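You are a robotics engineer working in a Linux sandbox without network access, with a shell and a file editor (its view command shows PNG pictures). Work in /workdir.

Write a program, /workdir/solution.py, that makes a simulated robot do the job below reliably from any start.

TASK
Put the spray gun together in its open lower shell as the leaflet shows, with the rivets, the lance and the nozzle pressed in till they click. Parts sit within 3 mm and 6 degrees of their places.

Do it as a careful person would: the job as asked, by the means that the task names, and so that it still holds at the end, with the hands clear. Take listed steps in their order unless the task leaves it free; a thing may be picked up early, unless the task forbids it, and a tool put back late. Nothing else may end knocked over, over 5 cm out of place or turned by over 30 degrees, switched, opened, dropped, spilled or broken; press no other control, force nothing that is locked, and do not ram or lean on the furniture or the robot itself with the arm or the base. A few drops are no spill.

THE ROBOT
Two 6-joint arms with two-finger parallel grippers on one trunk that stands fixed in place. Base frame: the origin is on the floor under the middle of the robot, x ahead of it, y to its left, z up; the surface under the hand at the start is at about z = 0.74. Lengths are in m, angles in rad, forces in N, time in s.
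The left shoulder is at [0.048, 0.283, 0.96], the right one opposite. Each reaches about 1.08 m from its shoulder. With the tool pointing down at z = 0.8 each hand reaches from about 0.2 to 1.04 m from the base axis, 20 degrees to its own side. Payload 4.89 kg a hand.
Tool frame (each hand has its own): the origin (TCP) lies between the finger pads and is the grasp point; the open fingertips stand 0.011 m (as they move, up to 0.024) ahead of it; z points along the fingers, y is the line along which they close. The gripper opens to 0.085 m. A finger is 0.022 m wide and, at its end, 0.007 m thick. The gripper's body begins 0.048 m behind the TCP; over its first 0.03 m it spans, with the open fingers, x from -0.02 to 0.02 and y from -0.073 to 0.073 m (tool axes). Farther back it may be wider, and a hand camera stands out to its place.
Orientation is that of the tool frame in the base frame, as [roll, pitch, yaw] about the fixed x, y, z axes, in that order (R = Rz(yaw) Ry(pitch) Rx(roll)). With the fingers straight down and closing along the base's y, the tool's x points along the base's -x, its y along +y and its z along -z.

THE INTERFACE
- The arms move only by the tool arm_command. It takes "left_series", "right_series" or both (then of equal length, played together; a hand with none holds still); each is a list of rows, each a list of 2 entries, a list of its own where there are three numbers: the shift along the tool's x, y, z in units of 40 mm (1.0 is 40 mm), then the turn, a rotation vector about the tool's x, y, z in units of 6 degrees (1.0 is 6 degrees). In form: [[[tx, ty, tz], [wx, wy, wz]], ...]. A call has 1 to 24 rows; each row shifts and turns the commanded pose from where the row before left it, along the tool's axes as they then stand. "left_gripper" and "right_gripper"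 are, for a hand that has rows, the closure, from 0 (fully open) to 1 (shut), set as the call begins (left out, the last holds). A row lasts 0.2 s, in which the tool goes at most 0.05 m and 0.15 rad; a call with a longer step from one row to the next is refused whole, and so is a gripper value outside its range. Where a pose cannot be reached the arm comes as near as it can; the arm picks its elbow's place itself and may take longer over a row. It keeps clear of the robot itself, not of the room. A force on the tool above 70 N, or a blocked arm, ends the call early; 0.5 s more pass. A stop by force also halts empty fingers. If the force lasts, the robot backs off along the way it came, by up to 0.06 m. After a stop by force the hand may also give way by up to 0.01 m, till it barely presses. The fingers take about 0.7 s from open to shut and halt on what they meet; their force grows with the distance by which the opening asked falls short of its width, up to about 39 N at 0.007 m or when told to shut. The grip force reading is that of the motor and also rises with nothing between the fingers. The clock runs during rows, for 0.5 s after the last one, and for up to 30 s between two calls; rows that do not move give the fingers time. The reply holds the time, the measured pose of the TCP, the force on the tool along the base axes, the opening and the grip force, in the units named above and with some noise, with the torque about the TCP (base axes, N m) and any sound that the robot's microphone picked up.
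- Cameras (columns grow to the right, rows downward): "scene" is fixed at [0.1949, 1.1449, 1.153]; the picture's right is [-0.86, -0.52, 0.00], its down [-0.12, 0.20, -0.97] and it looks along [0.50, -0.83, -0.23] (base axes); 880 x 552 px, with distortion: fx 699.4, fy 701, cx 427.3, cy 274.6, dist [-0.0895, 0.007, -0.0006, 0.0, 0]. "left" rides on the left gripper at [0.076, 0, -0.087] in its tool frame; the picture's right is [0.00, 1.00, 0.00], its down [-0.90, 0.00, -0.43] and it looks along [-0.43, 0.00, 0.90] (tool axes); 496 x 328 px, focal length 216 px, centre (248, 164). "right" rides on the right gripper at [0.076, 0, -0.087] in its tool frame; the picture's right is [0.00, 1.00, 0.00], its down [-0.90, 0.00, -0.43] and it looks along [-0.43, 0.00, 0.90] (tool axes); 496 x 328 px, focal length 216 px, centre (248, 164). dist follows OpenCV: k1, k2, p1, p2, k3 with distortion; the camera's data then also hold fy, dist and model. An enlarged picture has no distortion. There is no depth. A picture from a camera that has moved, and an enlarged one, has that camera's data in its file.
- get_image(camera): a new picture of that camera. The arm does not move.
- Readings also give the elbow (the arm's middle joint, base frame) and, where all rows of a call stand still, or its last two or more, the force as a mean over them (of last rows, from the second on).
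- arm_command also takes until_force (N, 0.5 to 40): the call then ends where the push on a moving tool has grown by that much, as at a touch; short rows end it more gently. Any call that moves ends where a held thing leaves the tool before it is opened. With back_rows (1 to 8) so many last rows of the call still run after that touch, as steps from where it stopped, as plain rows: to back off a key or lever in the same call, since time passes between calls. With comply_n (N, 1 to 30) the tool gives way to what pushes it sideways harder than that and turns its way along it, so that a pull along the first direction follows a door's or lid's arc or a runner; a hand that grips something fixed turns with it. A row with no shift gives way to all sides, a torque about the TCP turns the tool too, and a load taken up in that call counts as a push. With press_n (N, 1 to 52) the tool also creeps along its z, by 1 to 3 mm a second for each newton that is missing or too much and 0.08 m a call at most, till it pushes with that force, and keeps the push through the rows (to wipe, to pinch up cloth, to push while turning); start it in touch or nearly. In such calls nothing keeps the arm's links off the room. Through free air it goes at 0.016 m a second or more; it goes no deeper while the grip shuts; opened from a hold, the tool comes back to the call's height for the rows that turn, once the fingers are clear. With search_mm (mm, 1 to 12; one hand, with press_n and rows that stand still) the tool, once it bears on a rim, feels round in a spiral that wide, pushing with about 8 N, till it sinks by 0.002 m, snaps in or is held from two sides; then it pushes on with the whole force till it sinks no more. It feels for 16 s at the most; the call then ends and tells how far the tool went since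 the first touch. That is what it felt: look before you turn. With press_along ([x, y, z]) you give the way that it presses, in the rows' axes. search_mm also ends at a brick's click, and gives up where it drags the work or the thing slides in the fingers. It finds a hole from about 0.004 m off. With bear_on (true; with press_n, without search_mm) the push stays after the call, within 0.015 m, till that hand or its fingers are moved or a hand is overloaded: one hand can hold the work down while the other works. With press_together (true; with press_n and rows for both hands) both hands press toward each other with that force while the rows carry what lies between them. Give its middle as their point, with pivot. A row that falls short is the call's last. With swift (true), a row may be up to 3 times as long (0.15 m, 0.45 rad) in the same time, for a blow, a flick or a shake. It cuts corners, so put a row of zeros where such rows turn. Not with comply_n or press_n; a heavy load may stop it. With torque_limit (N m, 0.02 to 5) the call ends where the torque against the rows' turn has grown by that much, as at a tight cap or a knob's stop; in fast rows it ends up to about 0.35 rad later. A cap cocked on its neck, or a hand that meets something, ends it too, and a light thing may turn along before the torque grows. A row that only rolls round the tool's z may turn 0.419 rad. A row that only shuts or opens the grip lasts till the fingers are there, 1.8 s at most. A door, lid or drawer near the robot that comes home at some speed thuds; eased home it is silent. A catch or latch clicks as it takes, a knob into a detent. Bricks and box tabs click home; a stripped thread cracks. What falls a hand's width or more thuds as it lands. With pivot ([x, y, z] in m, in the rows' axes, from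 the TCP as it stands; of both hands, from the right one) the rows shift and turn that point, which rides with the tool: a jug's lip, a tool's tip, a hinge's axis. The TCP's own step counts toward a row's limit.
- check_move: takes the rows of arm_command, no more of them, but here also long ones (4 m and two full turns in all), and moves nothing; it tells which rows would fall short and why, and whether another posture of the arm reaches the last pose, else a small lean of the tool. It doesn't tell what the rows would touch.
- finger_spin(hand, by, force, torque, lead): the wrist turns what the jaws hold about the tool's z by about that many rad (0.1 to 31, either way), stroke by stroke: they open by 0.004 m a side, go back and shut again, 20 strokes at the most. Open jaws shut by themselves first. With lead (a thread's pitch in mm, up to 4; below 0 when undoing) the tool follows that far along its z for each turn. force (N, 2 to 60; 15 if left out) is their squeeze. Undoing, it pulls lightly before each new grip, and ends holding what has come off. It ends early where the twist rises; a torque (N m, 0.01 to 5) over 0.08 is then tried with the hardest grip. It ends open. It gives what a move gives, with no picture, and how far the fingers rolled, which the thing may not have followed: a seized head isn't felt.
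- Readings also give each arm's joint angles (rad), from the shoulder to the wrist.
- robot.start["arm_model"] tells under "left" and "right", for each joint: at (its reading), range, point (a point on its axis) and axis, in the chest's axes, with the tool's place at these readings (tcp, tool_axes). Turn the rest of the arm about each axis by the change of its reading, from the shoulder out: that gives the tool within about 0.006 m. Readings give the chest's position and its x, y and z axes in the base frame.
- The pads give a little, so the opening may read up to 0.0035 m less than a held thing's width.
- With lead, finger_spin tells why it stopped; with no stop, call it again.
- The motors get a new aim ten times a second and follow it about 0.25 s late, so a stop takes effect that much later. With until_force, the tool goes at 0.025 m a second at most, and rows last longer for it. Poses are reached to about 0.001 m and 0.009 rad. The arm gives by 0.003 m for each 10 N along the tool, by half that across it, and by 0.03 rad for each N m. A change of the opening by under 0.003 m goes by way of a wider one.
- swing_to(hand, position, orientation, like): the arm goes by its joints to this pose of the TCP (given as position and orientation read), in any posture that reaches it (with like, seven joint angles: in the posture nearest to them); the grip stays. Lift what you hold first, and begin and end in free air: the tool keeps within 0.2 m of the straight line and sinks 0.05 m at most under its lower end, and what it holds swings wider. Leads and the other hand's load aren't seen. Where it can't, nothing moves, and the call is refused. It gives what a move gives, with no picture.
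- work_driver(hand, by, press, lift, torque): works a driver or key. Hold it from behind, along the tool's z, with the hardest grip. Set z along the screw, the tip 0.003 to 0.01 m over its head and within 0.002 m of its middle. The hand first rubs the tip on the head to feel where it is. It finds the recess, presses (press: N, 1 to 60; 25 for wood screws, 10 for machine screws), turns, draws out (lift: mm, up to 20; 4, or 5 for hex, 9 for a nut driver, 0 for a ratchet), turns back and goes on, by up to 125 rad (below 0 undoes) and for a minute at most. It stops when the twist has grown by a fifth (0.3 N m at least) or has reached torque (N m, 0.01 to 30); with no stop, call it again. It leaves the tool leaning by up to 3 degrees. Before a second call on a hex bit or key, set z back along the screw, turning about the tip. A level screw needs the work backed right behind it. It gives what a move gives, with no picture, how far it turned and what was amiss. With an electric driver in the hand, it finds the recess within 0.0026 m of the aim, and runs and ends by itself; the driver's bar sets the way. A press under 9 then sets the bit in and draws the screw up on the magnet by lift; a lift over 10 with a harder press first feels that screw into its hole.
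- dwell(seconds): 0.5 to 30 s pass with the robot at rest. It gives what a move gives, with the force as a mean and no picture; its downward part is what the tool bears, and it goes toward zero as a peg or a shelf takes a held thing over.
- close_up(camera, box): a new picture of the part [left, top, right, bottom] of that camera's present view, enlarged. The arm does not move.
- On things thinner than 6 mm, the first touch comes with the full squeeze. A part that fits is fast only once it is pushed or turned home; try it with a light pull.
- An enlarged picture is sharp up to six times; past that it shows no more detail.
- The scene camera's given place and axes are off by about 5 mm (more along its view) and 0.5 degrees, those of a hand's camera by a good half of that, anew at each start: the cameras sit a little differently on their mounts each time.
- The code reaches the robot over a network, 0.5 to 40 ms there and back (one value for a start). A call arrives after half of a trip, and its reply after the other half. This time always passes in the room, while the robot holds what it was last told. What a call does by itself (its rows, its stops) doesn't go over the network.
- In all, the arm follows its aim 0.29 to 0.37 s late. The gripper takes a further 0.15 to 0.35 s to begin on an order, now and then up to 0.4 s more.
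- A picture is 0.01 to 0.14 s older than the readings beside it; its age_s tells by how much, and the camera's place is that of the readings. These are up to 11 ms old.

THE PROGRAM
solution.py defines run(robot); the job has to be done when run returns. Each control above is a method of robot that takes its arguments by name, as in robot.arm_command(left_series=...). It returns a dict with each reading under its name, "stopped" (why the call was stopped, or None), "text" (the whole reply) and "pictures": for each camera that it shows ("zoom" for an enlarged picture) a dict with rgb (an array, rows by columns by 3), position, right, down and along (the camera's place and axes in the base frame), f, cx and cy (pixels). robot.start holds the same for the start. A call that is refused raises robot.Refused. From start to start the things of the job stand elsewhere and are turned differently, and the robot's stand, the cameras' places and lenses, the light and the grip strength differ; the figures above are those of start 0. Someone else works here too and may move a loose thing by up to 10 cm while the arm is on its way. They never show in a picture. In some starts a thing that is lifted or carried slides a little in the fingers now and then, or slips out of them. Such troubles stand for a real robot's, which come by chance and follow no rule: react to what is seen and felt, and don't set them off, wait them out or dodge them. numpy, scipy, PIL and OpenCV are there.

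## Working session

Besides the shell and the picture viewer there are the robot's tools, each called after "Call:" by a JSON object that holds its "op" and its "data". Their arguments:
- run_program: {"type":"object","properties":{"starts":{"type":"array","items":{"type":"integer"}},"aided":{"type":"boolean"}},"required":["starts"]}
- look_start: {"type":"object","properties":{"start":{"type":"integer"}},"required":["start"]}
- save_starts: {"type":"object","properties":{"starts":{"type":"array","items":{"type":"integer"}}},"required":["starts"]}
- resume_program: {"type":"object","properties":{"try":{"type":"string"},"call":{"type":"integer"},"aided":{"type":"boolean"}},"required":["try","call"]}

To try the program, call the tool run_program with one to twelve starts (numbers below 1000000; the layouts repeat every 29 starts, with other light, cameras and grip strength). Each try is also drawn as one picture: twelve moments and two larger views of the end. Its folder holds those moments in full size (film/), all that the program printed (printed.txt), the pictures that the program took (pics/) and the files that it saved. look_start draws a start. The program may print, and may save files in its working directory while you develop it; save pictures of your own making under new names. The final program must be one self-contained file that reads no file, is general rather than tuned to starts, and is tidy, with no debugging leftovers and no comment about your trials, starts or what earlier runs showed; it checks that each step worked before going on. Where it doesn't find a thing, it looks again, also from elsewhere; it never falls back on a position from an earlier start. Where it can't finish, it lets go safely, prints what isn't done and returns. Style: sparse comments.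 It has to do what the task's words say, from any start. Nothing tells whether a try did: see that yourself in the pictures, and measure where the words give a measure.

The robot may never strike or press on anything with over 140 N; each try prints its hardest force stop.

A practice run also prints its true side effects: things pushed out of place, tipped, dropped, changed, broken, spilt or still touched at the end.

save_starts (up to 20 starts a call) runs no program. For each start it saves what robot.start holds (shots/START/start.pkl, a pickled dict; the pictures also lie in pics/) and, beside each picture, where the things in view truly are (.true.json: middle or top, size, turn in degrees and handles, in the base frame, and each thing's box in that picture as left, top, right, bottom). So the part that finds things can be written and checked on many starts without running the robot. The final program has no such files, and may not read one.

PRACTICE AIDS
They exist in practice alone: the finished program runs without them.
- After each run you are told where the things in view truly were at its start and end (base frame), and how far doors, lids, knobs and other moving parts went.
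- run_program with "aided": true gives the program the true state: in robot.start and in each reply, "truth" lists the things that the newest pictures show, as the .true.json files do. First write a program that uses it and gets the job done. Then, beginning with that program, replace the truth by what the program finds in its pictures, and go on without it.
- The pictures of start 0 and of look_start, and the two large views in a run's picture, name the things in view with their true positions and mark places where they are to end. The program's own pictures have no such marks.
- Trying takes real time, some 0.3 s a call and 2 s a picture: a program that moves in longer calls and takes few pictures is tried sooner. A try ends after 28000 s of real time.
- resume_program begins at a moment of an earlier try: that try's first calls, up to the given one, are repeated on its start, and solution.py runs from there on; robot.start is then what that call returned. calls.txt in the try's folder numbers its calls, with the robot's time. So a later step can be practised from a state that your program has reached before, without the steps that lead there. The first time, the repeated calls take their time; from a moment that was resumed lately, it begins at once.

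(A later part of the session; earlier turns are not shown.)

View /workdir/runs/043_start28/film.png

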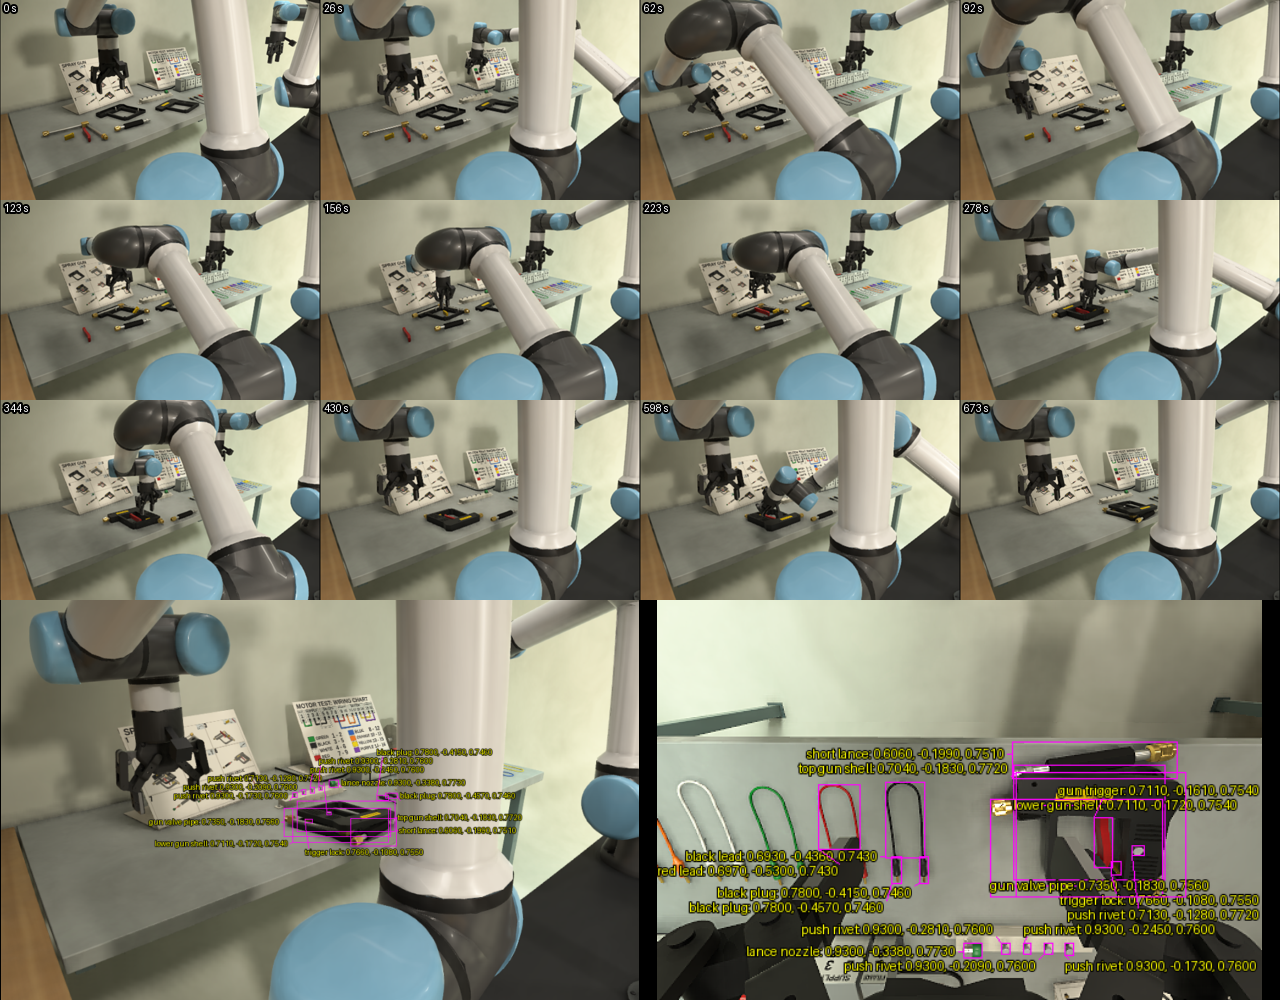

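```bash
cd /workdir; cat dev/p6_cell.py
```

```text
# ---------------------------------------------------------------- the work cell

def spread(x, y, z, roll, pitch, yaw):
    return np.maximum([x * MM, y * MM, z * MM, roll * DEG, pitch * DEG, yaw * DEG], 1e-5)


FIXED = spread(0, 0, 0, 0, 0, 0)
FLAT = spread(10, 10, 0, 0, 0, 10)
FALLEN = spread(10, 10, 10, 5, 5, 10)
NUDGED = spread(2, 2, 0, 0, 0, 1)
SEATED = spread(3, 3, 0.1, 0.3, 0.3, 6)
IN_HAND = spread(1.5, 0.3, 1.5, 0.5, 3, 0.5)
NARROW = (4, 2, 1, 0.6, 0.6)
WIDE = (10, 5, 2.5, 1.2, 0.7)
WIDEST = (20, 12) + WIDE
EASE = 0.4
FRONT, BACK = 0.585, 0.955
DITHER = np.array([(0, 0), (0, 0), (0.7, 0.7), (-0.7, -0.7), (0.8, -0.8), (-0.8, 0.8), (0, 1.8), (0, -1.8)])


class Hold:
    """A tool pose in a part's frame (mm, degrees). The fingers close on a width; their tips lie beyond the point
    by tip, and to the camera's side of it by aside."""

    def __init__(self, point, yaw, width, tip, pitch=0, aside=0, roll=0):
        self.width = width * MM
        self.T = (at_mm(*point) @ rx(roll * DEG) @ rz(yaw * DEG) @ ry(-pitch * DEG) @ DOWN @ at_mm(aside, 0, tip)
                  @ shift(z=-finger_reach(self.width)))


def leaning(point, yaw, width, pitches):
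    """Holds whose lowest fingertip corner is level with the point."""
    return [Hold(point, yaw, width, -11 * abs(np.tan(pitch * DEG)), pitch) for pitch in pitches]


def both_ways(point, yaw, width):
    return [hold for side in (0, 180) for hold in leaning(point, yaw + side, width, (0, 15, -15, 30, -30))]


def all_round(point, yaw, width, tip):
    """Holds from all round one line of closing, with the pads' middle or one of their corners on the point."""
    return [Hold(point, yaw + side, width, depth, pitch, aside) for aside, depth in ((0, tip), (7, 3.2), (-7, 3.2))
            for side in (0, 180) for pitch in range(-180, 180, 10)]


def ball(x, y, z, radius):
    return (np.array([x, y, z]) + radius * np.r_[np.eye(3), -np.eye(3)]) * MM


class Part(Body):
    """holds: those by which its arm can fit it; spare: more that will do to shift it; turns: the ways it can lie;
    spots: what to enlarge; sure: the share of edges that proves it; seat: its pose in the gun, once it is in;
    failed: the holds that missed or lost it."""

    def __init__(self, name, shape, arm=None, holds=(), spare=(), turns=(np.eye(4),), spots=None, sure=0.5):
        super().__init__(shape, None)
        self.name, self.arm, self.holds, self.spare, self.sure = name, arm, list(holds), list(spare), sure
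        self.lies = [lying(shape, turned) for turned in turns]
        self.spots = [shape.corners] if spots is None else [ball(*spot) for spot in spots]
        self.seat = self.taken_from = None
        self.doubtful, self.failed = False, []

    def nearest_lie(self, T):
        return max(self.lies, key=lambda lie: lie[2, :3] @ T[2, :3])

    def laid_flat(self, T, table):
        lie = self.nearest_lie(T)
        return shift(*apply(T, self.shape.middle)[:2], table) @ rz(heading(T @ inv(lie))) @ lie


class Joint:
    """How a part goes into its seat in a host. clear: how far out it is lined up; near: how close counts as in;
    key: its leading point (all mm); behind: the part whose model the host stands in for."""

    def __init__(self, host, seat, clear, spots=None, host_spots=None, key=(0, 0, 0), near=2.5, way=(0, 0, -1),
                 behind=None):
        self.host, self.seat, self.spots, self.host_spots = host, seat, spots, host_spots
        self.clear, self.near, self.key = clear * MM, near * MM, np.array(key) * MM
        self.way, self.behind = np.array(way), behind


def viewpoint(arm, point, distance, yaw=0, lean=0, side=0):
    """A tool pose, leaning no more than it must, that has the point in the clear part of the picture."""
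    for extra in range(0, 45, 5):
        T = rz(yaw * DEG) @ ry(-(lean + extra) * DEG) @ DOWN
        T[:3, 3] = point - apply(T @ arm.lens.mount, distance * unit((0, -0.3, 1)) - (side, 0, 0))
        if arm.kinematics.ease(T) > EASE:
            break
    return T


def steep(tool):
    return tool[2, 2] < -np.cos(58 * DEG)


def effort(A, B):
    distance, angle = gap(A, B)
    return distance + 0.06 * angle


class Cell:
    """What is known of the table, and the ways to look at and handle the things on it."""

    def __init__(self, robot):
        self.robot, self.latest = robot, robot.start
        self.table, self.snaps = 0.74, 0
        left = self.left = Arm(self, 'left', (0.56, 0.36, 0.98))
        right = self.right = Arm(self, 'right', (0.58, -0.36, 0.98))
        quarters = [(-55, 60, 16, 55), (45, 55, 16, 50), (75, -45, 16, 50), (-20, -50, 16, 45)]
        self.gun = Part('lower shell', lower_shell(), left, leaning((71.5, -24, 5), 102.4, 45.5, (0, 10, 18, 25, 32)),
                        spots=quarters)
        self.top = Part('top shell', top_shell(), right, leaning((63.6, 12, 3), 102.4, 45.5, (0, 10, 18, 25)),
                        both_ways((63.6, 12, 3), 102.4, 45.5), spots=quarters)
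        self.pipe = Part('valve pipe', pipe(), left, leaning((19, 0, 1), 0, 23, (25, 30, 35)),
                         [Hold((3, 0, 1), yaw, 23, 0) for yaw in (0, 180)] + both_ways((-58, 0, -7), 0, 10.2),
                         spots=[(10, -5, 0, 30), (-155, 0, 0, 28), (56, -164, 0, 28)], sure=0.35)
        self.lock = Part('trigger lock', lock(), left,
                         leaning((-20, 0, 11), 180, 8.9, (0, -10, -20)) + leaning((-20, 0, 11), 0, 8.9, (0, 10, 20)),
                         both_ways((-15.3, 0, 6), 90, 44) + all_round((-15.3, 0, 11), 90, 44, 3) +
                         [Hold((-15.3, 0, 15), yaw, 44, 1.8, *lean) for yaw in (90, -90) for lean in ((-45, -8), (40, 8))] +
                         [Hold((-16, 0, 9.6), yaw, 19.2, 3, roll=roll) for yaw in (0, 180) for roll in (90, -90)],
                         [np.eye(4)] + [ry(-4 * DEG) @ rx(roll * DEG) for roll in (90, -90)])
        self.trigger = Part('trigger', trigger(), left, leaning((4.8, -45, 11), 100.9, 10.6, (0, 10, 18, 25)),
                            both_ways((4.8, -45, 11), 100.9, 10.6) + both_ways((10.3, -74, 11), 97.4, 10.6),
                            spots=[(2, -20, 12, 30), (8, -80, 12, 30)])
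        self.lance = Part('lance', lance(), right, [Hold((28, 0, 0), 180, 26.4, 7)], both_ways((0, 0, -7), 0, 26.4),
                          spots=[(-62, 0, 0, 36), (62, 0, 0, 36)], sure=0.4)
        self.nozzle = Part('nozzle', nozzle(), right, [Hold((-12.8, 0, 0), 180, 21.9, 6)],
                           all_round((-7, 0, 0), 0, 21.9, 6) + all_round((0, 0, 0), 90, 32.2, 6),
                           (np.eye(4), ry(-np.pi / 2)), sure=0.4)
        by_head = [Hold((-3, 0, 0), 180, 12.6, 4, lean - 90) for lean in (0, 8, 15, 22)]
        by_head += [Hold((-2.5, 0, 0), 180, 12.6, 3.2, lean - 90, 7) for lean in (32, 37, 42)]
        spare = all_round((-2.5, 0, 0), 0, 12.6, 4) + all_round((10, 0, 1), 90, 31.9, 2)
        self.rivets = [Part(f'rivet {i + 1}', rivet(), right, by_head, spare, (ry(8.3 * DEG), TIP_DOWN, ry(-np.pi / 2)),
                            sure=0.3) for i in range(5)]
        self.rack = Part('rivet rack', rack(True), right, spots=[(-70, 0, 20, 60), (70, 0, 20, 60)], sure=0.4)
        self.parts = [self.top, self.pipe, self.lock, self.trigger, self.lance, self.nozzle, *self.rivets, self.rack,
                      self.gun]

    def others(self, *but):
        for part in self.parts:
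            if part.seat is not None:
                part.T = self.gun.T @ part.seat
        return [part for part in self.parts if part.T is not None and part not in but]

    def partner(self, arm):
        return self.right if arm is self.left else self.left

    def make_way(self, arm):
        """Parks the other arm, unless it holds something."""
        other = self.partner(arm)
        if not other.load and gap(other.aim, other.park)[0] > 0.03:
            other.travel(other.park)

    def can_stand(self, arm, tool):
        """Whether the arm reaches this pose, well clear of the leaflet and of the other hand."""
        return (tool[0, 3] < BACK + 0.5 * (tool[2, 3] - self.table) and arm.kinematics.ease(tool) > 0.15
                and norm((tool - self.partner(arm).tool)[:2, 3]) > 0.19)

    # -------- seeing

    def close_ups(self, arm, part, spots=None):
        """Enlarged pictures of those of the part's spots that the camera can see."""
        views = []
        for spot in part.spots if spots is None else spots:
            points = apply(part.T, spot)
            seen = apply(inv(arm.tool @ arm.lens.mount), points)
            if ((abs(seen[:, :2]) * FOCAL < seen[:, 2:] * [WIDTH / 2, HEIGHT / 2]).all(1)).any():
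                views.append(arm.picture(points))
        return views

    def best_fit(self, views, part, trials, needed):
        """Fits the part from each (pose, freedom, reach) and takes the best pose, if that is good enough."""
        others = [other for other in self.others(part) if part is not self.gun or other.seat is None]
        fits = []
        for T, freedom, reach in trials:
            body = Body(part.shape, T)
            fits.append((fit(views, [(body, freedom)], others, reach)[0] - 0.05 * (freedom is FALLEN), body.T))
        score, T = max(fits, key=lambda entry: entry[0], default=(0, None))
        note('fit', part.name, [round(float(f[0]), 2) for f in fits], T is not None and fmt(T), T is not None and part.T is not None and tw(inv(part.T) @ T))
        if score > needed:
            part.T = T
        return score > needed

    def measure(self, arm, part, freedom=FLAT):
        """Refits the part from where the arm stands."""
        trials = [(part.T, freedom, reach) for reach in (NARROW, WIDE)]
        part.doubtful = not self.best_fit(self.close_ups(arm, part), part, trials, part.sure)
        if part.doubtful:
            raise Mishap(f'the {part.name} is not where it was')

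    def guesses(self, arm, part, point=None):
        """Likely poses on the table, in groups that lie close together. A rivet is sought only round the point."""
        others, groups = [other for other in self.others(part) if not other.doubtful], []
        if part in self.rivets:
            view, ground, needed = arm.picture(point + ball(0, 0, 0, 55)), Relief(others, self.table), 0.6
            found = [entry for lie in part.lies for entry in by_outline(view, part.shape, lie, ground, point, others)]
        else:
            view, needed = arm.picture(), 0.3
            found = [entry for lie in part.lies for entry in by_colour(view, part.shape, lie, self.table, others)]
        note('guesses', part.name, [(round(s, 2), fmt(T)) for s, T in found])
        for likeness, T in sorted(found, key=lambda entry: -entry[0]):
            if likeness > needed and apply(T, part.shape.middle)[0] < BACK + 0.08:
                if not groups or norm(apply(T, part.shape.middle) - apply(groups[-1][0], part.shape.middle)) > 0.02:
                    groups.append([])
                groups[-1].append(T)
        return groups

    def look_down(self, arm, place):
        station = shift(*place, self.table + 0.32) @ DOWN
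        self.make_way(arm)
        if effort(arm.aim, station) > 0.01:
            arm.travel(station, opening=0.085)

    def find(self, arm, part, place, sure=None):
        """Finds a part that lies flat on the table, from over this place or else from elsewhere."""
        self.look_down(arm, place)
        for group in self.guesses(arm, part):
            middle = apply(group[0], part.shape.middle)
            view = arm.picture(middle + 1.1 * (apply(group[0], part.shape.corners) - middle))
            if self.best_fit([view], part, [(T, FLAT, WIDE) for T in group], sure or part.sure):
                return
        self.search(arm, part)

    def inspect(self, arm, part, poses):
        """Looks at a place from two sides and fits the part there: as posed, on the table and on top of things."""
        middle, radius = apply(poses[0], part.shape.middle), norm(np.ptp(part.shape.corners, axis=0)) / 2
        views, trials = [], []
        stations = [viewpoint(arm, middle, 0.17 + 0.7 * radius, side=side) for side in (-0.06, 0.06)]
        if not all(self.can_stand(arm, station) for station in stations):
            return False
        for station in stations:
            arm.travel(station, opening=0.085)
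            views.append(arm.picture(middle + ball(0, 0, 0, 20 + radius / MM)))
        ground = Relief(self.others(part), self.table)
        if part in (self.lock, self.trigger):
            for T in by_silhouette(views, part.shape, self.others(part)):
                trials += [(T, FALLEN, NARROW), (part.laid_flat(T, self.table), FLAT, WIDE)]
        for T in poses:
            dots = apply(T, part.shape.dots)
            lifts = [0] if part in (self.gun, self.rack) else [0, self.table - dots[:, 2].min(), ground.overlap(dots)]
            for lift in [lift for i, lift in enumerate(lifts) if all(abs(lift - other) > 0.002 for other in lifts[:i])]:
                trials += [(above(T, lift), FLAT, reach) for reach in (NARROW, WIDEST)]
                trials += [(above(T, lift), FALLEN, reach) for reach in (WIDE, WIDEST) if len(lifts) > 1]
        return self.best_fit(views, part, trials, part.sure + 0.1)

    def search(self, arm, part):
        """Finds a part again: where it last was, where it was taken from, or else further and further from there."""
        self.make_way(arm)
        last = arm.tool[:3, 3] if part.T is None else part.middle
        haunts = [T for T in (part.T, part.taken_from) if T is not None and norm((apply(T, part.shape.middle) - last)[:2]) < 0.04]
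        found = bool(haunts) and self.inspect(arm, part, haunts)
        step, distance = ((0.075, 0.11), 0.22) if part in self.rivets else ((0.14, 0.2), 0.36)
        points = [np.array([x, y, self.table]) for x in last[0] + step[0] * np.arange(-5, 6) if 0.56 < x < 1.02
                  for y in last[1] + step[1] * np.arange(-4, 5) if -0.55 < y < 0.6]
        for point in sorted(points, key=lambda point: norm(point - last)):
            station = viewpoint(arm, point, distance)
            if not found and self.can_stand(arm, station):
                arm.travel(station, opening=0.085)
                found = any(self.inspect(arm, part, group) for group in self.guesses(arm, part, point)[:2])
        if not found:
            raise Trouble(f'the {part.name} was not found')
        part.doubtful = False

    def calibrate(self, arm, shell, stations, height):
        """Finds how the camera sits on the hand from several views of a shell."""
        halves = [np.c_[box(-115, 115, y, y + 100), [16] * 4] * MM for y in (-95, -5)]
        arm.lens.mount, groups = CAMERA.copy(), []
        for yaw, lean in stations:
            arm.travel(viewpoint(arm, shell.middle, 0.26, yaw, lean))
            groups.append([arm.picture(apply(shell.T, half)) for half in halves])
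        others = self.others(shell)
        fit(sum(groups, []), [(shell, spread(10, 10, height, 0, 0, 5))], others, WIDE + (0.6,), [arm.lens])
        scores = [fit(group, [(shell, FIXED)], others, (0.7,))[0] for group in groups]
        note('calibrate', arm.name, np.round(scores, 2), fmt(shell.T), tw(inv(CAMERA) @ arm.lens.mount))
        if min(scores) < 0.55:
            arm.lens.mount = CAMERA.copy()
            raise Mishap(f'the views of the {shell.name} do not agree')

    def sight(self, arm, joint):
        """Measures the held part and its host in the same pictures."""
        part, host, old = arm.load, joint.host, joint.host.T
        views = self.close_ups(arm, part, joint.spots) + self.close_ups(arm, host, joint.host_spots)
        others = self.others(part, host, joint.behind)
        for reach, slack in ((NARROW, 1), (WIDE, 4)):
            held, host.T = Body(part.shape, arm.held, arm.lens), old
            scores = fit(views, [(held, IN_HAND * [slack, 1, slack, 1, slack, 1]), (host, NUDGED * slack)], others, reach)
            note('sight', part.name, np.round(scores, 2), 'in hand', tw(held.T @ inv(arm.held)), 'host', tw(inv(old) @ host.T))
            if min(scores) > 0.45:
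                break
        if scores[0] > 0.3:
            arm.held = inv(arm.tool) @ views[0].tool @ held.T
            part.T = arm.tool @ arm.held
        if scores[1] < 0.45:
            host.T, self.gun.doubtful = old, True
            raise Mishap(f'the {host.name} is not where it was')
        if scores[0] <= 0.3:
            raise Mishap(f'the {part.name} is not seen in the hand')

    def lies_in(self, part, seat):
        miss = norm(part.middle - apply(self.gun.T @ seat, part.shape.middle))
        return miss < 3 * MM and gap(self.gun.T @ seat, part.T)[1] < (30 if part in self.rivets else 4) * DEG

    def check_seat(self, arm, part, seat):
        """Makes sure that the part lies in this seat in the gun."""
        part.seat, part.T = None, self.gun.T @ seat
        views = self.close_ups(arm, part) + [arm.picture(apply(self.gun.T, self.gun.shape.corners))]
        scores = fit(views, [(part, SEATED), (self.gun, NUDGED)], self.others(part, self.gun), NARROW)
        note('seated', part.name, np.round(scores, 2), tw(inv(self.gun.T @ seat) @ part.T))
        part.doubtful = scores[0] < part.sure or not self.lies_in(part, seat)
        if part.doubtful:
            self.gun.doubtful = scores[1] < 0.3
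            raise Mishap(f'the {part.name} is not in its seat')
        part.seat = inv(self.gun.T) @ part.T

    # -------- handling

    def room(self, tool, opening, dots):
        """How near the hand comes to these points, the table, or the leaflet and chart that lean behind it."""
        boxes = hand_boxes(opening)
        p = apply(inv(tool), np.reshape(dots, (-1, 3)))[:, None]
        outside = np.maximum(boxes[..., 0] - p, p - boxes[..., 1])
        near = (norm(np.maximum(outside, 0), axis=2) + np.minimum(outside.max(2), 0)).min(initial=1)
        x, _, z = apply(above(tool, -self.table), [boxes[:, (0, 1, 2), k] for k in np.ndindex(2, 2, 2)]).T
        back = max(BACK + 0.02, tool[0, 3] + 0.04)
        return min(near, z.min() + 0.001, (back + 0.58 * z - x).min())

    def flaw(self, arm, hold, T, dots=()):
        """0 if the arm has ample reach and room for this hold on a part at this pose; over 1 if too little."""
        tool = T @ hold.T
        if not steep(tool):
            return 99
        cramped = max(0.002 - self.room(tool, hold.width + 0.008, dots), 0) / 0.0015
        if cramped > 3:
            return cramped
        ease = min(arm.kinematics.ease(tool @ shift(z=-back)) for back in (0, 0.06))
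        return cramped + max(EASE - ease, 0) / 0.2

    def clutter(self, *but):
        return np.concatenate([part.dots for part in self.others(*but)])

    def choose(self, part, goal):
        """The first of the part's holds that suits both here and at the goal, or else the least bad."""
        dots = self.clutter(part)
        flaws = [self.flaw(part.arm, hold, part.T, dots) + self.flaw(part.arm, hold, goal) for hold in part.holds]
        note('choose', part.name, np.round(flaws, 2))
        if min(flaws) > 3:
            part.doubtful = True
            raise Mishap(f'the {part.name} cannot be gripped as it lies')
        return part.holds[np.argmin([flaw + 0.3 * part.failed.count(hold) for flaw, hold in zip(flaws, part.holds)])]

    def take(self, arm, part, hold):
        """Grips the part where it lies."""
        self.make_way(arm)
        part.seat = None
        arm.travel(part.T @ hold.T @ shift(z=-0.085), opening=0.085)
        self.measure(arm, part)
        target, dots = part.T @ hold.T, self.clutter(part)
        for opening in hold.width + np.array([0.016, 0.012, 0.008]):
            if self.room(target, opening, dots) > 0.0018:
                break
        part.doubtful, part.taken_from = True, part.T
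        part.failed.append(hold)
        arm.move(target @ shift(z=-0.03), step=0.02, opening=opening, rest=3)
        arm.settle(target @ shift(z=-0.03), 1.2 * MM, tries=2)
        if arm.move(arm.aim @ shift(z=0.03), step=0.005, until_force=5, rest=3):
            arm.move(above(arm.aim, 0.001), rest=2)
        elif gap(arm.tool, target)[0] > 0.002:
            arm.settle(target, 1.6 * MM, tries=4)
        if gap(arm.tool, target)[0] < 0.003:
            arm.grip(0)
            if abs(arm.opening - hold.width) < 0.003:
                off = to_twist(inv(arm.tool) @ target)
                note('off', tw(from_twist(off)))
                arm.load, arm.held, arm.span = part, from_twist(off * [1, 0, 1, 0, 1, 0]) @ inv(hold.T), arm.opening
                return
            arm.grip(opening)
        arm.move(target @ shift(z=-0.06))
        raise Mishap(f'the {part.name} was not gripped')

    def carry(self, arm, goal):
        """Takes the held part to this pose, low over whatever lies on the way."""
        part = arm.load
        relief = Relief(self.others(part), self.table + 0.012, 0.01)
        points = np.r_[apply(arm.held, part.shape.dots), finger_shape(arm.span).dots]
        margin = np.outer(0.007 + 0.11 * norm(points, axis=1), UP)
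        stops = waypoints([arm.aim, *arm.kinematics.route(arm.aim, goal @ inv(arm.held))], 0.015)
        lifts = maximum_filter1d([max(relief.overlap(apply(T, points) - margin), 0) for T in stops], 3)
        note('carry', part.name, np.round(lifts * 1000).astype(int).tolist())
        if lifts[0] > 0.003 and arm.move(above(stops[0], lifts[0]), step=0.005, until_force=15):
            raise Mishap(f'the {part.name} is caught')
        arm.reach(*map(above, stops[1:], lifts[1:]), stops[-1], step=0.02)

    def release(self, arm):
        if arm.load:
            arm.load.failed.clear()
        arm.grip(arm.opening + 0.008)
        arm.move(arm.aim @ shift(z=-0.025), step=0.008)
        arm.move(arm.aim @ shift(z=-0.05), step=0.02, opening=0.085, rest=4)

    def set_down(self, arm, place):
        ground = Relief(self.others(arm.load), self.table)
        height = max(ground.overlap(apply(place, arm.load.shape.dots)), 0) + 0.007
        self.carry(arm, above(place, height))
        arm.move(above(arm.aim, -height - 0.004), step=0.003, until_force=3)
        self.release(arm)

    def free_places(self, part, lie, avoid):
        """Where the part could lie so on its own arm's side of the table, the nearest first."""
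        ground, side = Relief([*self.others(part), *avoid], self.table, 0.025), 1 if part.arm is self.left else -1
        places = [shift(x, side * y, self.table) @ rz(yaw) @ lie for x in np.arange(0.6, 0.92, 0.02)
                  for y in np.arange(0.04, 0.36, 0.03) for yaw in np.arange(-180, 180, 15) * DEG]
        for place in sorted(places, key=lambda place: effort(part.T, place)):
            x, y, _ = (points := apply(place, part.shape.dots)).T
            if FRONT < x.min() and x.max() < BACK and y.min() > -0.39 and ground.height(points).max() < self.table + MM:
                yield place

    def ways_to_grip(self, part):
        """The arms and holds that can get at the part, the best first."""
        dots, arms = self.clutter(part), (part.arm, self.partner(part.arm))
        ways = [(self.flaw(arm, hold, part.T, dots) + 0.3 * k + (1 + (part.T @ hold.T)[2, 2]), arm, hold)
                for k, arm in enumerate(arms) for hold in part.spare + part.holds]
        ways.sort(key=lambda way: way[0] + part.failed.count(way[2]))
        return [(arm, hold) for cost, arm, hold in ways if cost < 1.6]

    def put_aside(self, part, avoid=()):
        """Lays the part where its own arm can take it to fit it, or else, as it lies, where there is more room."""
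        dots, ways = self.clutter(part), self.ways_to_grip(part)
        righting = [hold for hold in part.spare if steep(part.lies[0] @ hold.T)]
        for lie, next_holds in ((part.lies[0], part.holds), (part.nearest_lie(part.T), righting)):
            usable = [(arm, hold) for arm, hold in ways if steep(lie @ hold.T)]
            for place in islice(self.free_places(part, lie, avoid), 1500 if usable else 0):
                if any(self.flaw(part.arm, hold, place, dots) < 0.3 for hold in next_holds):
                    for arm, hold in usable:
                        if self.flaw(arm, hold, place, dots) < 0.5:
                            note('aside', part.name, arm.name, fmt(place), fmt(part.T @ hold.T), fmt(place @ hold.T))
                            self.take(arm, part, hold)
                            self.set_down(arm, place)
                            part.T = place
                            return self.measure(arm, part)
        note('no place aside', part.name, len(ways))

    def make_ready(self, part):
        """If the part can't be taken as it lies, shifts the loose neighbours that hinder, or else the part itself."""
        def hindered(dots):
            return min(self.flaw(part.arm, hold, part.T, dots) for hold in part.holds) > 1

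        if hindered(self.clutter(part)) and not hindered(()):
            for other in self.others(part, self.gun, self.rack, self.nozzle, *self.rivets):
                if other.seat is None and hindered(other.dots):
                    self.put_aside(other)
        for _ in range(2):
            if hindered(self.clutter(part)):
                self.put_aside(part)

    def insert(self, arm, joint):
        """Brings the held part in line with its seat and leads it in."""
        host = joint.host
        outside = shift(*-joint.way * joint.clear) @ joint.seat
        self.carry(arm, host.T @ outside)
        for across in DITHER:
            for _ in range(3):
                self.sight(arm, joint)
                hover = host.T @ at_mm(*np.insert(across, abs(joint.way).argmax(), 0)) @ outside
                miss, twist = gap(arm.load.T, hover)
                if miss < 3 * MM and twist < 2 * DEG:
                    break
                self.carry(arm, hover)
            arm.settle(hover @ inv(arm.held), 0.5 * MM, apply(arm.held, joint.key))
            stroke = host.T[:3, :3] @ joint.way * (joint.clear + 0.002)
            arm.move(shift(*stroke) @ arm.aim, step=0.003, until_force=6, rest=2)
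            rest = (host.T @ joint.seat - arm.load.T)[:3, 3] @ unit(stroke)
            note('in', arm.load.name, round(rest * 1000, 1), tw(inv(host.T @ joint.seat) @ arm.load.T))
            if rest < joint.near:
                return
            arm.move(hover @ inv(arm.held), step=0.005, rest=3)
        raise Mishap(f'the {arm.load.name} does not go in')

    def let_go(self):
        """Puts back what the hands hold, and lifts them clear."""
        for arm in (self.right, self.left):
            if arm.load is self.gun:
                arm.move(above(arm.aim, min(self.table - self.gun.T[2, 3], 0)), step=0.003, until_force=5, rest=1)
                self.release(arm)
            elif arm.load:
                self.set_down(arm, arm.load.taken_from)
            elif arm.aim[2, 3] < self.table + 0.1:
                arm.move(above(arm.aim, 0.04), step=0.01)

    def persist(self, action):
        """Runs a step; after a mishap it empties the hands, finds what is in doubt and begins the step anew."""
        for attempt in range(8):
            try:
                if attempt:
                    self.let_go()
                    for part in self.parts:
                        if part.doubtful:
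                            self.search(self.arm_near(part), part)
                return action()
            except Mishap as mishap:
                print(f'{mishap}; trying again')
                note('MISHAP', mishap)
        raise Trouble('too much went wrong')

    def arm_near(self, part):
        return part.arm if abs(part.middle[1]) < 0.12 else self.left if part.middle[1] > 0 else self.right
```

```bash
cd /workdir; cat lo.sh; ls runs/043_start28; W=200 ./lo.sh 043_start28 '' 150
```

```text
#!/bin/bash
# lo.sh RUN PATTERN [after] : compact log from the first line that matches
f=$(ls -d /workdir/runs/$1*/ | head -1)log.txt
grep -A${3:-30} -m1 -- "$2" $f | grep -v "CHECKPOINT" | python3 -c "
import sys,re
for l in sys.stdin:
    l=re.sub(r' M\[[^]]*\]','',l.rstrip())
    l=re.sub(r'(fit [a-z0-9 ]+) \[([^]]{40,})\]',lambda m:m[1]+' max %.2f of %d'%(max(eval('['+m[2]+']')),m[2].count(',')+1),l)
    l=re.sub(r'carry ([a-z0-9 ]+) \[(.*)\]',lambda m:'carry '+m[1]+' lift %d'%max(eval('['+m[2]+']')),l)
    l=l.replace('; the commanded pose is now the measured one','').replace('_gripper','').replace('until_force','uf')
    if '${N:-0}'=='0' or not l.startswith('#') or 'stopped' in l: print(l[:${W:-190}])
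"
calls.txt
film
film.png
log.txt
pics
printed.txt
solution.py
views.pkl
   MISHAP resumed
#266 t406.2 r n4 {} p[778.0, 69.0, 870.2] F[0.0, 0.6, -0.6] w0.0 g18
#267 t408.0 r n6 {'right': 0.0} p[824.4, 8.0, 894.9] F[0.1, -0.4, 0.1] w84.8 g0
#269 t410.1 r n7 {'right': 0.0} p[799.0, 129.1, 900.5] F[-0.4, -0.4, -1.3] w84.8 g0
   fit rivet 1 max 0.18 of 12 [783.14 69.51 806.36 yaw 60.89 tilt -57.30 -0.20] [0.0, 0.58, -1.08, -0.03, -0.0, -0.0]
#271 t412.6 r n6 {'right': 0.0} p[807.7, 67.2, 874.7] F[-0.6, -0.7, 0.3] w84.8 g0
   guesses rivet 1 [(0.76, '[792.20 84.80 745.58 yaw 160.00 tilt -8.27 0.00]'), (0.59, '[786.13 88.94 745.58 yaw 170.00 tilt -8.27 0.00]'), (0.55, '[794.35 82.55 745.58 yaw -50.00 tilt -8.27 0.00]'), 
#273 t415.7 r n7 {'right': 0.0} p[843.2, -13.8, 852.2] F[-0.8, 0.3, -0.2] w84.8 g0
#275 t417.8 r n7 {'right': 0.0} p[826.9, 107.4, 858.8] F[0.5, 0.9, 0.0] w84.8 g0
   fit rivet 1 [0.11, 0.14, 0.09, 0.09] [807.68 55.97 765.35 yaw -119.14 tilt -57.30 0.00] [41.01, 14.31, -25.5, 0.17, -0.11, 0.2]
#277 t420.1 r n7 {'right': 0.0} p[827.0, 28.5, 841.4] F[-0.6, -0.1, -0.2] w84.8 g0
#279 t422.3 r n8 {'right': 0.0} p[798.7, 145.9, 849.5] F[0.3, 0.1, 0.4] w84.8 g0
   fit rivet 1 max 0.47 of 8 [791.87 87.36 745.67 yaw 161.13 tilt -8.93 0.10] [60.77, -17.04, -9.72, 15.94, -80.34, -13.17]
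#281 t430.0 r n17 {} p[579.8, -360.3, 982.8] F[0.5, -0.2, -0.4] w84.8 g0
#282 t433.8 l n16 {'left': 0.0} p[685.5, 49.3, 851.1] F[-1.2, -0.5, -0.1] w85.0 g0
   fit gun [0.82, 0.88] [748.83 49.55 739.35 yaw 89.82 tilt -0.00 -0.00] [0.32, -0.8, 0.0, -0.0, 0.0, -0.09]
#287 t436.2 l n6 {'left': 0.2} p[685.3, 36.4, 798.8] F[1.1, 0.4, -0.5] w68.1 g0
#288 t438.6 l n9 {'uf': 5} p[685.3, 27.9, 771.1] F[0.4, -0.2, 0.7] w68.1 g0
#289 t441.1 l n7 {'left': 1.0} p[685.2, 28.0, 770.6] F[0.4, 0.5, -0.3] w51.8 g23
   off [0.94, 0.56, 0.05, 0.11, 0.18, 0.29]
#290 t446.5 l n24 {} p[686.4, 175.0, 809.7] F[1.1, -0.2, -4.8] w51.8 g23
#291 t449.5 l n12 {} p[685.3, 236.4, 809.1] F[-1.1, 0.4, -4.0] w51.8 g23
#292 t452.9 l n14 {'uf': 5} p[685.9, 238.4, 772.6] F[-0.9, -0.2, -2.4] w51.8 g23
#293 t455.4 l n7 {'left': 0.29} p[686.0, 238.5, 771.5] F[0.1, -0.5, 0.0] w60.4 g0
#294 t456.8 l n4 {} p[685.5, 244.8, 796.1] F[-0.3, -0.5, 0.5] w60.4 g0
#295 t458.8 l n7 {'left': 0.0} p[686.0, 257.3, 844.3] F[0.2, 1.0, -0.3] w84.9 g0
   fit gun [0.91, 0.91] [749.89 259.58 739.35 yaw 89.05 tilt -0.00 -0.00] [-0.98, -1.07, 0.0, -0.0, 0.0, -0.77]
#300 t463.2 l n16 {} p[561.3, 358.5, 978.5] F[-0.1, 0.4, 0.9] w84.9 g0
#301 t467.1 r n16 {'right': 0.0} p[825.8, 27.1, 841.3] F[-0.2, 0.2, -0.3] w84.8 g0
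#303 t469.3 r n8 {'right': 0.0} p[798.7, 148.1, 849.6] F[0.3, 0.1, -0.2] w84.8 g0
   fit rivet 1 [0.7, 0.72, 0.64, 0.63] [792.04 87.46 745.67 yaw 164.36 tilt -8.93 0.10] [-0.13, -0.15, -0.02, -0.5, 0.01, 3.18]
   aside rivet 1 right [709.37 -132.51 745.58 yaw 165.00 tilt -8.27 0.00] [794.77 86.73 766.06 yaw -15.66 tilt -1.04 0.10] [712.33 -133.30 765.94 yaw -15.00 tilt -1.70 0.00]
#305 t479.2 r n24 {'right': 0.0} p[795.3, 86.6, 851.8] F[0.0, 0.1, -0.7] w84.8 g0
#306 t480.0 r n1 {'right': 0.0} p[795.4, 86.6, 851.9] F[-0.7, 0.0, -0.1] w84.8 g0
   fit rivet 1 [0.64, 0.64] [792.45 87.20 745.67 yaw 163.48 tilt -8.93 0.10] [-0.47, 0.14, -0.07, 0.14, -0.0, -0.87]
#308 t482.0 r n6 {'right': 0.66} p[794.9, 85.7, 797.8] F[-0.4, -0.9, 1.0] w28.2 g0
#309 t483.4 r n4 {} p[795.5, 86.6, 795.6] F[-0.2, -0.4, -0.1] w28.2 g0
#310 t485.8 r n9 {'uf': 5} p[795.1, 86.6, 766.1] F[-0.5, 0.4, 0.2] w28.2 g0
#311 t488.4 r n7 {'right': 1.0} p[795.1, 86.5, 766.1] F[0.2, 0.0, -0.3] w12.1 g23
   off [0.1, 0.05, 0.04, -0.3, 0.28, 0.15]
   carry rivet 1 lift 25
#312 t490.1 r n5 {'uf': 15} p[794.7, 86.5, 790.2] F[-0.3, -0.3, 0.7] w12.1 g23
#313 t494.9 r n21 {} p[711.9, -134.2, 775.6] F[0.4, -0.5, -0.9] w12.1 g24
#314 t496.6 r n4 {'uf': 3} p[712.3, -134.0, 766.1] F[0.2, 0.2, 0.5] w12.1 g24 stopped in row 4 (right hand): |
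#315 t498.9 r n7 {'right': 0.77} p[712.3, -134.0, 766.1] F[-0.2, -0.2, -1.1] w20.0 g0
#316 t500.3 r n4 {} p[711.9, -134.9, 790.8] F[0.5, -0.5, 0.1] w20.0 g0
#317 t502.3 r n7 {'right': 0.0} p[713.0, -136.0, 840.5] F[0.4, -1.1, -0.1] w85.3 g0
   fit rivet 1 [0.77, 0.75] [708.57 -133.48 745.58 yaw 165.54 tilt -8.27 -0.00] [0.52, 1.15, 0.08, -0.08, -0.0, 0.54]
   choose gun [0.75 0.81 0.86 0.92 8.86]
#319 t507.9 r n24 {} p[578.2, -360.1, 978.9] F[-0.3, 0.8, 0.9] w85.3 g0
#320 t508.9 r n2 {} p[578.2, -359.9, 978.9] F[0.0, 0.7, 0.4] w85.3 g0
#321 t514.4 l n24 {'left': 0.0} p[776.2, 328.9, 849.6] F[-0.1, -0.3, 0.6] w84.9 g0
#322 t515.8 l n4 {'left': 0.0} p[776.3, 329.0, 849.7] F[1.2, -1.1, 0.4] w84.9 g0
   fit gun [0.78, 0.79] [749.35 259.22 739.35 yaw 89.03 tilt -0.00 -0.00] [-0.36, 0.53, 0.0, 0.0, 0.0, -0.02]
#327 t518.2 l n6 {'left': 0.27} p[775.2, 327.1, 795.2] F[1.0, -0.5, 1.1] w62.4 g0
#328 t519.6 l n4 {} p[774.8, 330.0, 794.9] F[-1.2, -0.8, 0.2] w62.4 g0
#329 t521.1 l n4 {} p[774.7, 331.4, 796.1] F[-0.3, -0.3, -0.4] w62.4 g0
#330 t523.5 l n9 {'uf': 5} p[775.0, 331.2, 765.9] F[-0.4, 0.5, 0.2] w62.4 g0
#331 t526.1 l n7 {'left': 1.0} p[775.1, 331.1, 766.1] F[0.4, -0.5, -0.2] w45.7 g24
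   off [-0.69, 0.67, -0.04, -0.03, -0.11, 0.14]
#332 t531.6 l n24 {} p[772.7, 204.2, 765.8] F[0.8, 1.5, 2.4] w45.7 g24
#333 t536.2 l n20 {} p[770.9, 118.6, 765.9] F[-0.2, 0.7, 3.4] w45.7 g24
#334 t538.6 l n7 {'left': 0.36} p[771.7, 118.3, 764.8] F[-0.3, -0.3, -0.1] w54.1 g0
#335 t540.0 l n4 {} p[772.1, 119.1, 789.2] F[0.5, 0.0, 0.1] w54.1 g0
#336 t542.1 l n7 {'left': 0.0} p[771.5, 118.8, 840.6] F[0.6, -0.4, 0.8] w84.6 g0
   fit gun [0.34, 0.75] [746.27 46.32 739.35 yaw 89.85 tilt -0.00 0.00] [-3.68, -1.27, 0.0, 0.0, 0.0, -0.15]
   choose rivet 1 [99. 99. 99. 99.  7.  7.  0.]
#341 t548.2 l n24 {} p[562.9, 358.3, 978.8] F[0.8, -0.2, 0.3] w84.6 g0
#342 t549.2 l n2 {} p[562.9, 358.3, 978.7] F[0.0, -0.3, -0.6] w84.6 g0
#343 t552.3 r n12 {'right': 0.0} p[768.9, -148.0, 830.6] F[-0.7, 0.6, -1.3] w85.3 g0
   fit rivet 1 [0.74, 0.74] [708.36 -132.96 745.58 yaw 165.85 tilt -8.27 -0.00] [0.33, -0.45, 0.05, -0.04, -0.0, 0.3]
#345 t554.3 r n6 {'right': 0.66} p[735.1, -139.2, 789.3] F[-0.4, -0.2, -0.1] w28.1 g0
#346 t555.7 r n4 {} p[736.8, -140.5, 789.2] F[-0.2, 0.0, -0.2] w28.1 g0
#347 t558.1 r n9 {'uf': 5} p[718.0, -136.7, 766.7] F[-0.5, 0.0, -0.3] w28.1 g0
#348 t560.7 r n7 {'right': 1.0} p[718.1, -136.7, 766.4] F[-1.1, 0.5, 0.3] w12.8 g24
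   off [0.0, 1.24, -0.03, -0.11, -0.12, -0.11]
   carry rivet 1 lift 41
#349 t562.4 r n5 {'uf': 15} p[718.0, -136.7, 790.3] F[0.0, 1.0, -0.4] w12.8 g24
#350 t567.6 r n23 {} p[734.8, 102.1, 816.3] F[0.5, -0.2, -0.5] w12.5 g24
   sight rivet 1 [0.3  0.82] in hand [0.29, -0.42, 0.57, 0.7, 0.45, -0.12] host [0.35, -1.14, 0.0, -0.0, 0.0, -0.0]
   sight rivet 1 [0.35 0.85] in hand [1.01, -0.29, -13.66, 0.57, 13.04, -0.16] host [0.37, -1.27, 0.0, -0.0, 0.0, 0.06]
   carry rivet 1 lift 7
#354 t569.1 r n1 {'uf': 15} p[734.8, 102.2, 820.2] F[-0.6, 0.0, 0.2] w12.5 g24
#355 t571.1 r n7 {} p[747.5, 102.8, 808.7] F[0.5, 0.1, -0.5] w12.5 g24
   sight rivet 1 [0.4  0.62] in hand [1.11, 0.01, 1.53, -0.01, -0.84, -0.0] host [0.19, -1.75, 0.0, -0.0, -0.0, 0.36]
   sight rivet 1 [0.42 0.62] in hand [2.48, -0.11, 3.42, 0.12, -9.11, -0.11] host [0.22, -2.06, 0.0, -0.0, 0.0, 0.5]
   carry rivet 1 lift 10
#359 t572.8 r n2 {'uf': 15} p[747.7, 102.7, 818.8] F[0.0, 0.0, -0.2] w12.5 g23
#360 t574.8 r n7 {} p[749.0, 103.1, 812.9] F[-0.7, -0.7, -0.7] w12.5 g23
   sight rivet 1 [0.36 0.86] in hand [0.53, -0.04, 0.37, 0.09, 0.41, -0.06] host [-0.14, 1.66, 0.0, -0.0, -0.0, -0.28]
   sight rivet 1 [0.39 0.86] in hand [-1.19, -0.13, 3.52, 0.15, -1.74, -0.08] host [-0.15, 1.72, 0.01, -0.0, -0.0, -0.31]
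   carry rivet 1 lift 9
#364 t576.4 r n2 {'uf': 15} p[747.7, 102.8, 821.4] F[-0.4, 0.2, 0.7] w12.5 g24
#365 t578.2 r n6 {} p[743.0, 102.8, 814.1] F[0.2, -1.0, -0.2] w12.5 g24
#366 t579.6 r n4 {} p[743.9, 103.4, 814.2] F[-0.6, 0.4, -0.5] w12.5 g24
#367 t581.1 r n4 {} p[744.0, 103.7, 813.1] F[0.7, 0.8, 0.4] w12.5 g24
#368 t582.4 r n12 {'uf': 6} p[743.9, 103.6, 810.9] F[-0.6, 0.6, -0.4] w12.5 g23 stopped in row 4 (right hand): |
   in rivet 1 25.4 [-25.39, -0.14, 0.06, 0.26, -0.14, 0.11]
#369 t583.8 r n4 {} p[744.1, 103.4, 813.0] F[0.2, 0.0, 0.3] w12.5 g24
   sight rivet 1 [0.54 0.85] in hand [-0.63, 0.01, -0.09, 0.01, -1.84, -0.02] host [-0.11, 0.11, 0.0, -0.0, -0.0, -0.01]
   carry rivet 1 lift 7
#373 t585.2 r n2 {'uf': 15} p[744.7, 102.9, 820.0] F[-0.2, -0.3, 0.0] w12.5 g24
#374 t587.0 r n6 {} p[744.4, 103.2, 812.5] F[-0.3, 1.2, 0.4] w12.5 g24
   sight rivet 1 [0.56 0.88] in hand [0.07, 0.06, 0.24, -0.03, -0.27, -0.02] host [0.18, 0.34, 0.0, -0.0, 0.0, -0.05]
#378 t588.8 r n4 {} p[742.9, 103.3, 813.5] F[0.3, 0.0, -0.5] w12.5 g24
#379 t590.0 r n12 {'uf': 6} p[742.8, 103.3, 811.4] F[-0.8, 0.2, 0.9] w12.5 g24 stopped in row 4 (right hand): |
   in rivet 1 26.2 [-26.21, 0.15, 0.19, 0.19, 0.12, 0.13]
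#380 t591.5 r n4 {} p[742.0, 104.1, 813.4] F[-0.6, 0.4, -1.3] w12.5 g24
   sight rivet 1 [0.58 0.92] in hand [0.05, 0.18, 0.3, -0.2, -0.25, 0.03] host [0.09, 0.67, 0.0, -0.0, 0.0, -0.05]
#384 t593.2 r n4 {} p[743.0, 103.3, 812.5] F[0.4, -0.5, -0.4] w12.5 g24
#385 t594.7 r n4 {} p[740.7, 103.9, 813.6] F[0.4, 1.0, 0.0] w12.5 g24
#386 t596.1 r n4 {} p[741.5, 103.3, 813.5] F[-0.1, 0.0, -0.9] w12.5 g24
#387 t597.5 r n4 {} p[741.4, 104.6, 813.4] F[0.0, -0.3, 0.2] w12.5 g24
#388 t598.9 r n4 {} p[741.6, 103.3, 814.6] F[0.2, 0.4, -0.5] w12.5 g23
#389 t600.4 r n4 {} p[741.3, 104.7, 813.8] F[0.9, 0.1, -0.1] w12.5 g24
#390 t601.6 r n12 {'uf': 6} p[741.4, 104.7, 811.6] F[0.4, -0.4, 1.3] w12.5 g24 stopped in row 4 (right hand): |
   in rivet 1 26.1 [-26.11, -1.42, 0.85, -0.09, -0.07, 0.0]
#391 t603.0 r n4 {} p[740.7, 104.1, 813.5] F[-0.4, 0.3, 0.1] w12.5 g24
   sight rivet 1 [0.64 0.91] in hand [0.09, 0.07, 0.1, -0.02, 0.11, -0.03] host [0.01, -0.56, 0.0, -0.0, -0.0, 0.05]
   carry rivet 1 lift 8
#395 t604.4 r n2 {'uf': 15} p[741.6, 103.5, 821.2] F[-0.2, 0.0, 0.5] w12.5 g24
#396 t606.2 r n6 {} p[743.2, 102.0, 813.9] F[0.1, 0.1, 0.4] w12.5 g24
   sight rivet 1 [0.64 0.82] in hand [0.03, 0.01, 0.05, 0.03, -0.11, -0.03] host [-0.24, -0.21, 0.0, -0.0, 0.0, -0.2]
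#400 t608.0 r n4 {} p[744.6, 102.3, 813.7] F[0.1, 0.1, -1.4] w12.5 g24
#401 t609.4 r n4 {} p[743.7, 102.7, 813.6] F[0.2, 0.4, -0.8] w12.5 g24
#402 t610.7 r n12 {'uf': 6} p[743.6, 102.8, 811.4] F[0.4, -1.9, -0.2] w12.5 g24 stopped in row 4 (right hand): |
   in rivet 1 25.8 [-25.83, 0.25, -0.55, 0.26, 0.46, -0.04]
#403 t612.1 r n4 {} p[744.5, 102.2, 813.6] F[-0.7, 0.1, 0.7] w12.5 g24
   sight rivet 1 [0.67 0.85] in hand [0.19, 0.02, 0.37, -0.0, -0.33, -0.01] host [0.08, 0.33, 0.0, -0.0, 0.0, 0.04]
#407 t613.9 r n4 {} p[742.8, 103.6, 813.5] F[0.1, -0.1, 0.5] w12.5 g24
#408 t615.3 r n4 {} p[742.8, 103.6, 813.6] F[0.4, -0.3, -0.3] w12.5 g24
#409 t616.7 r n4 {} p[744.4, 103.5, 814.4] F[-0.4, 0.5, -0.3] w12.5 g24
#410 t618.1 r n4 {} p[743.5, 104.3, 814.3] F[-0.1, 0.4, -0.5] w12.5 g23
#411 t619.5 r n12 {'uf': 6} p[743.6, 104.4, 811.4] F[0.9, 0.9, 0.5] w12.5 g24 stopped in row 4 (right hand): |
   in rivet 1 25.4 [-25.4, -1.33, -1.0, 0.14, 0.36, -0.09]
#412 t620.9 r n4 {} p[743.6, 103.1, 814.1] F[1.1, 0.7, -0.2] w12.5 g24
   sight rivet 1 [0.66 0.87] in hand [0.19, -0.0, 0.38, 0.03, -0.21, -0.02] host [-0.03, 0.26, 0.0, -0.0, 0.0, -0.02]
#416 t622.6 r n4 {} p[742.1, 103.1, 815.3] F[-0.1, -0.5, 0.2] w12.5 g24
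#417 t624.1 r n4 {} p[741.2, 102.1, 814.2] F[-0.8, 0.3, 0.3] w12.5 g24
#418 t625.5 r n4 {} p[741.2, 102.2, 814.2] F[0.5, -0.4, -0.1] w12.5 g24
#419 t626.9 r n4 {} p[741.2, 102.2, 814.1] F[0.3, 0.3, 0.4] w12.5 g24
#420 t628.4 r n4 {} p[741.3, 102.2, 814.3] F[0.3, -0.1, -0.1] w12.5 g24
#421 t630.3 r n12 {'uf': 6} p[741.6, 103.0, 801.7] F[0.1, -0.6, 0.1] w12.3 g23 stopped in row 7 (right hand): |
   in rivet 1 15.3 [-15.26, -0.02, 0.7, 0.04, 0.19, -0.27]
#422 t632.1 r n6 {} p[742.7, 102.2, 814.4] F[0.5, 0.1, -0.1] w12.3 g24
   sight rivet 1 [0.32 0.12] in hand [0.25, 0.1, 0.21, -0.09, 0.6, 0.0] host [-0.87, 0.03, 0.0, -0.0, 0.0, -0.04]
   sight rivet 1 [0.3  0.16] in hand [-7.6, -0.01, 5.9, 0.03, 8.97, -0.01] host [-0.86, -10.21, 0.0, -0.0, -0.0, 2.0]
   MISHAP the gun is not where it was
   carry rivet 1 lift 35
```

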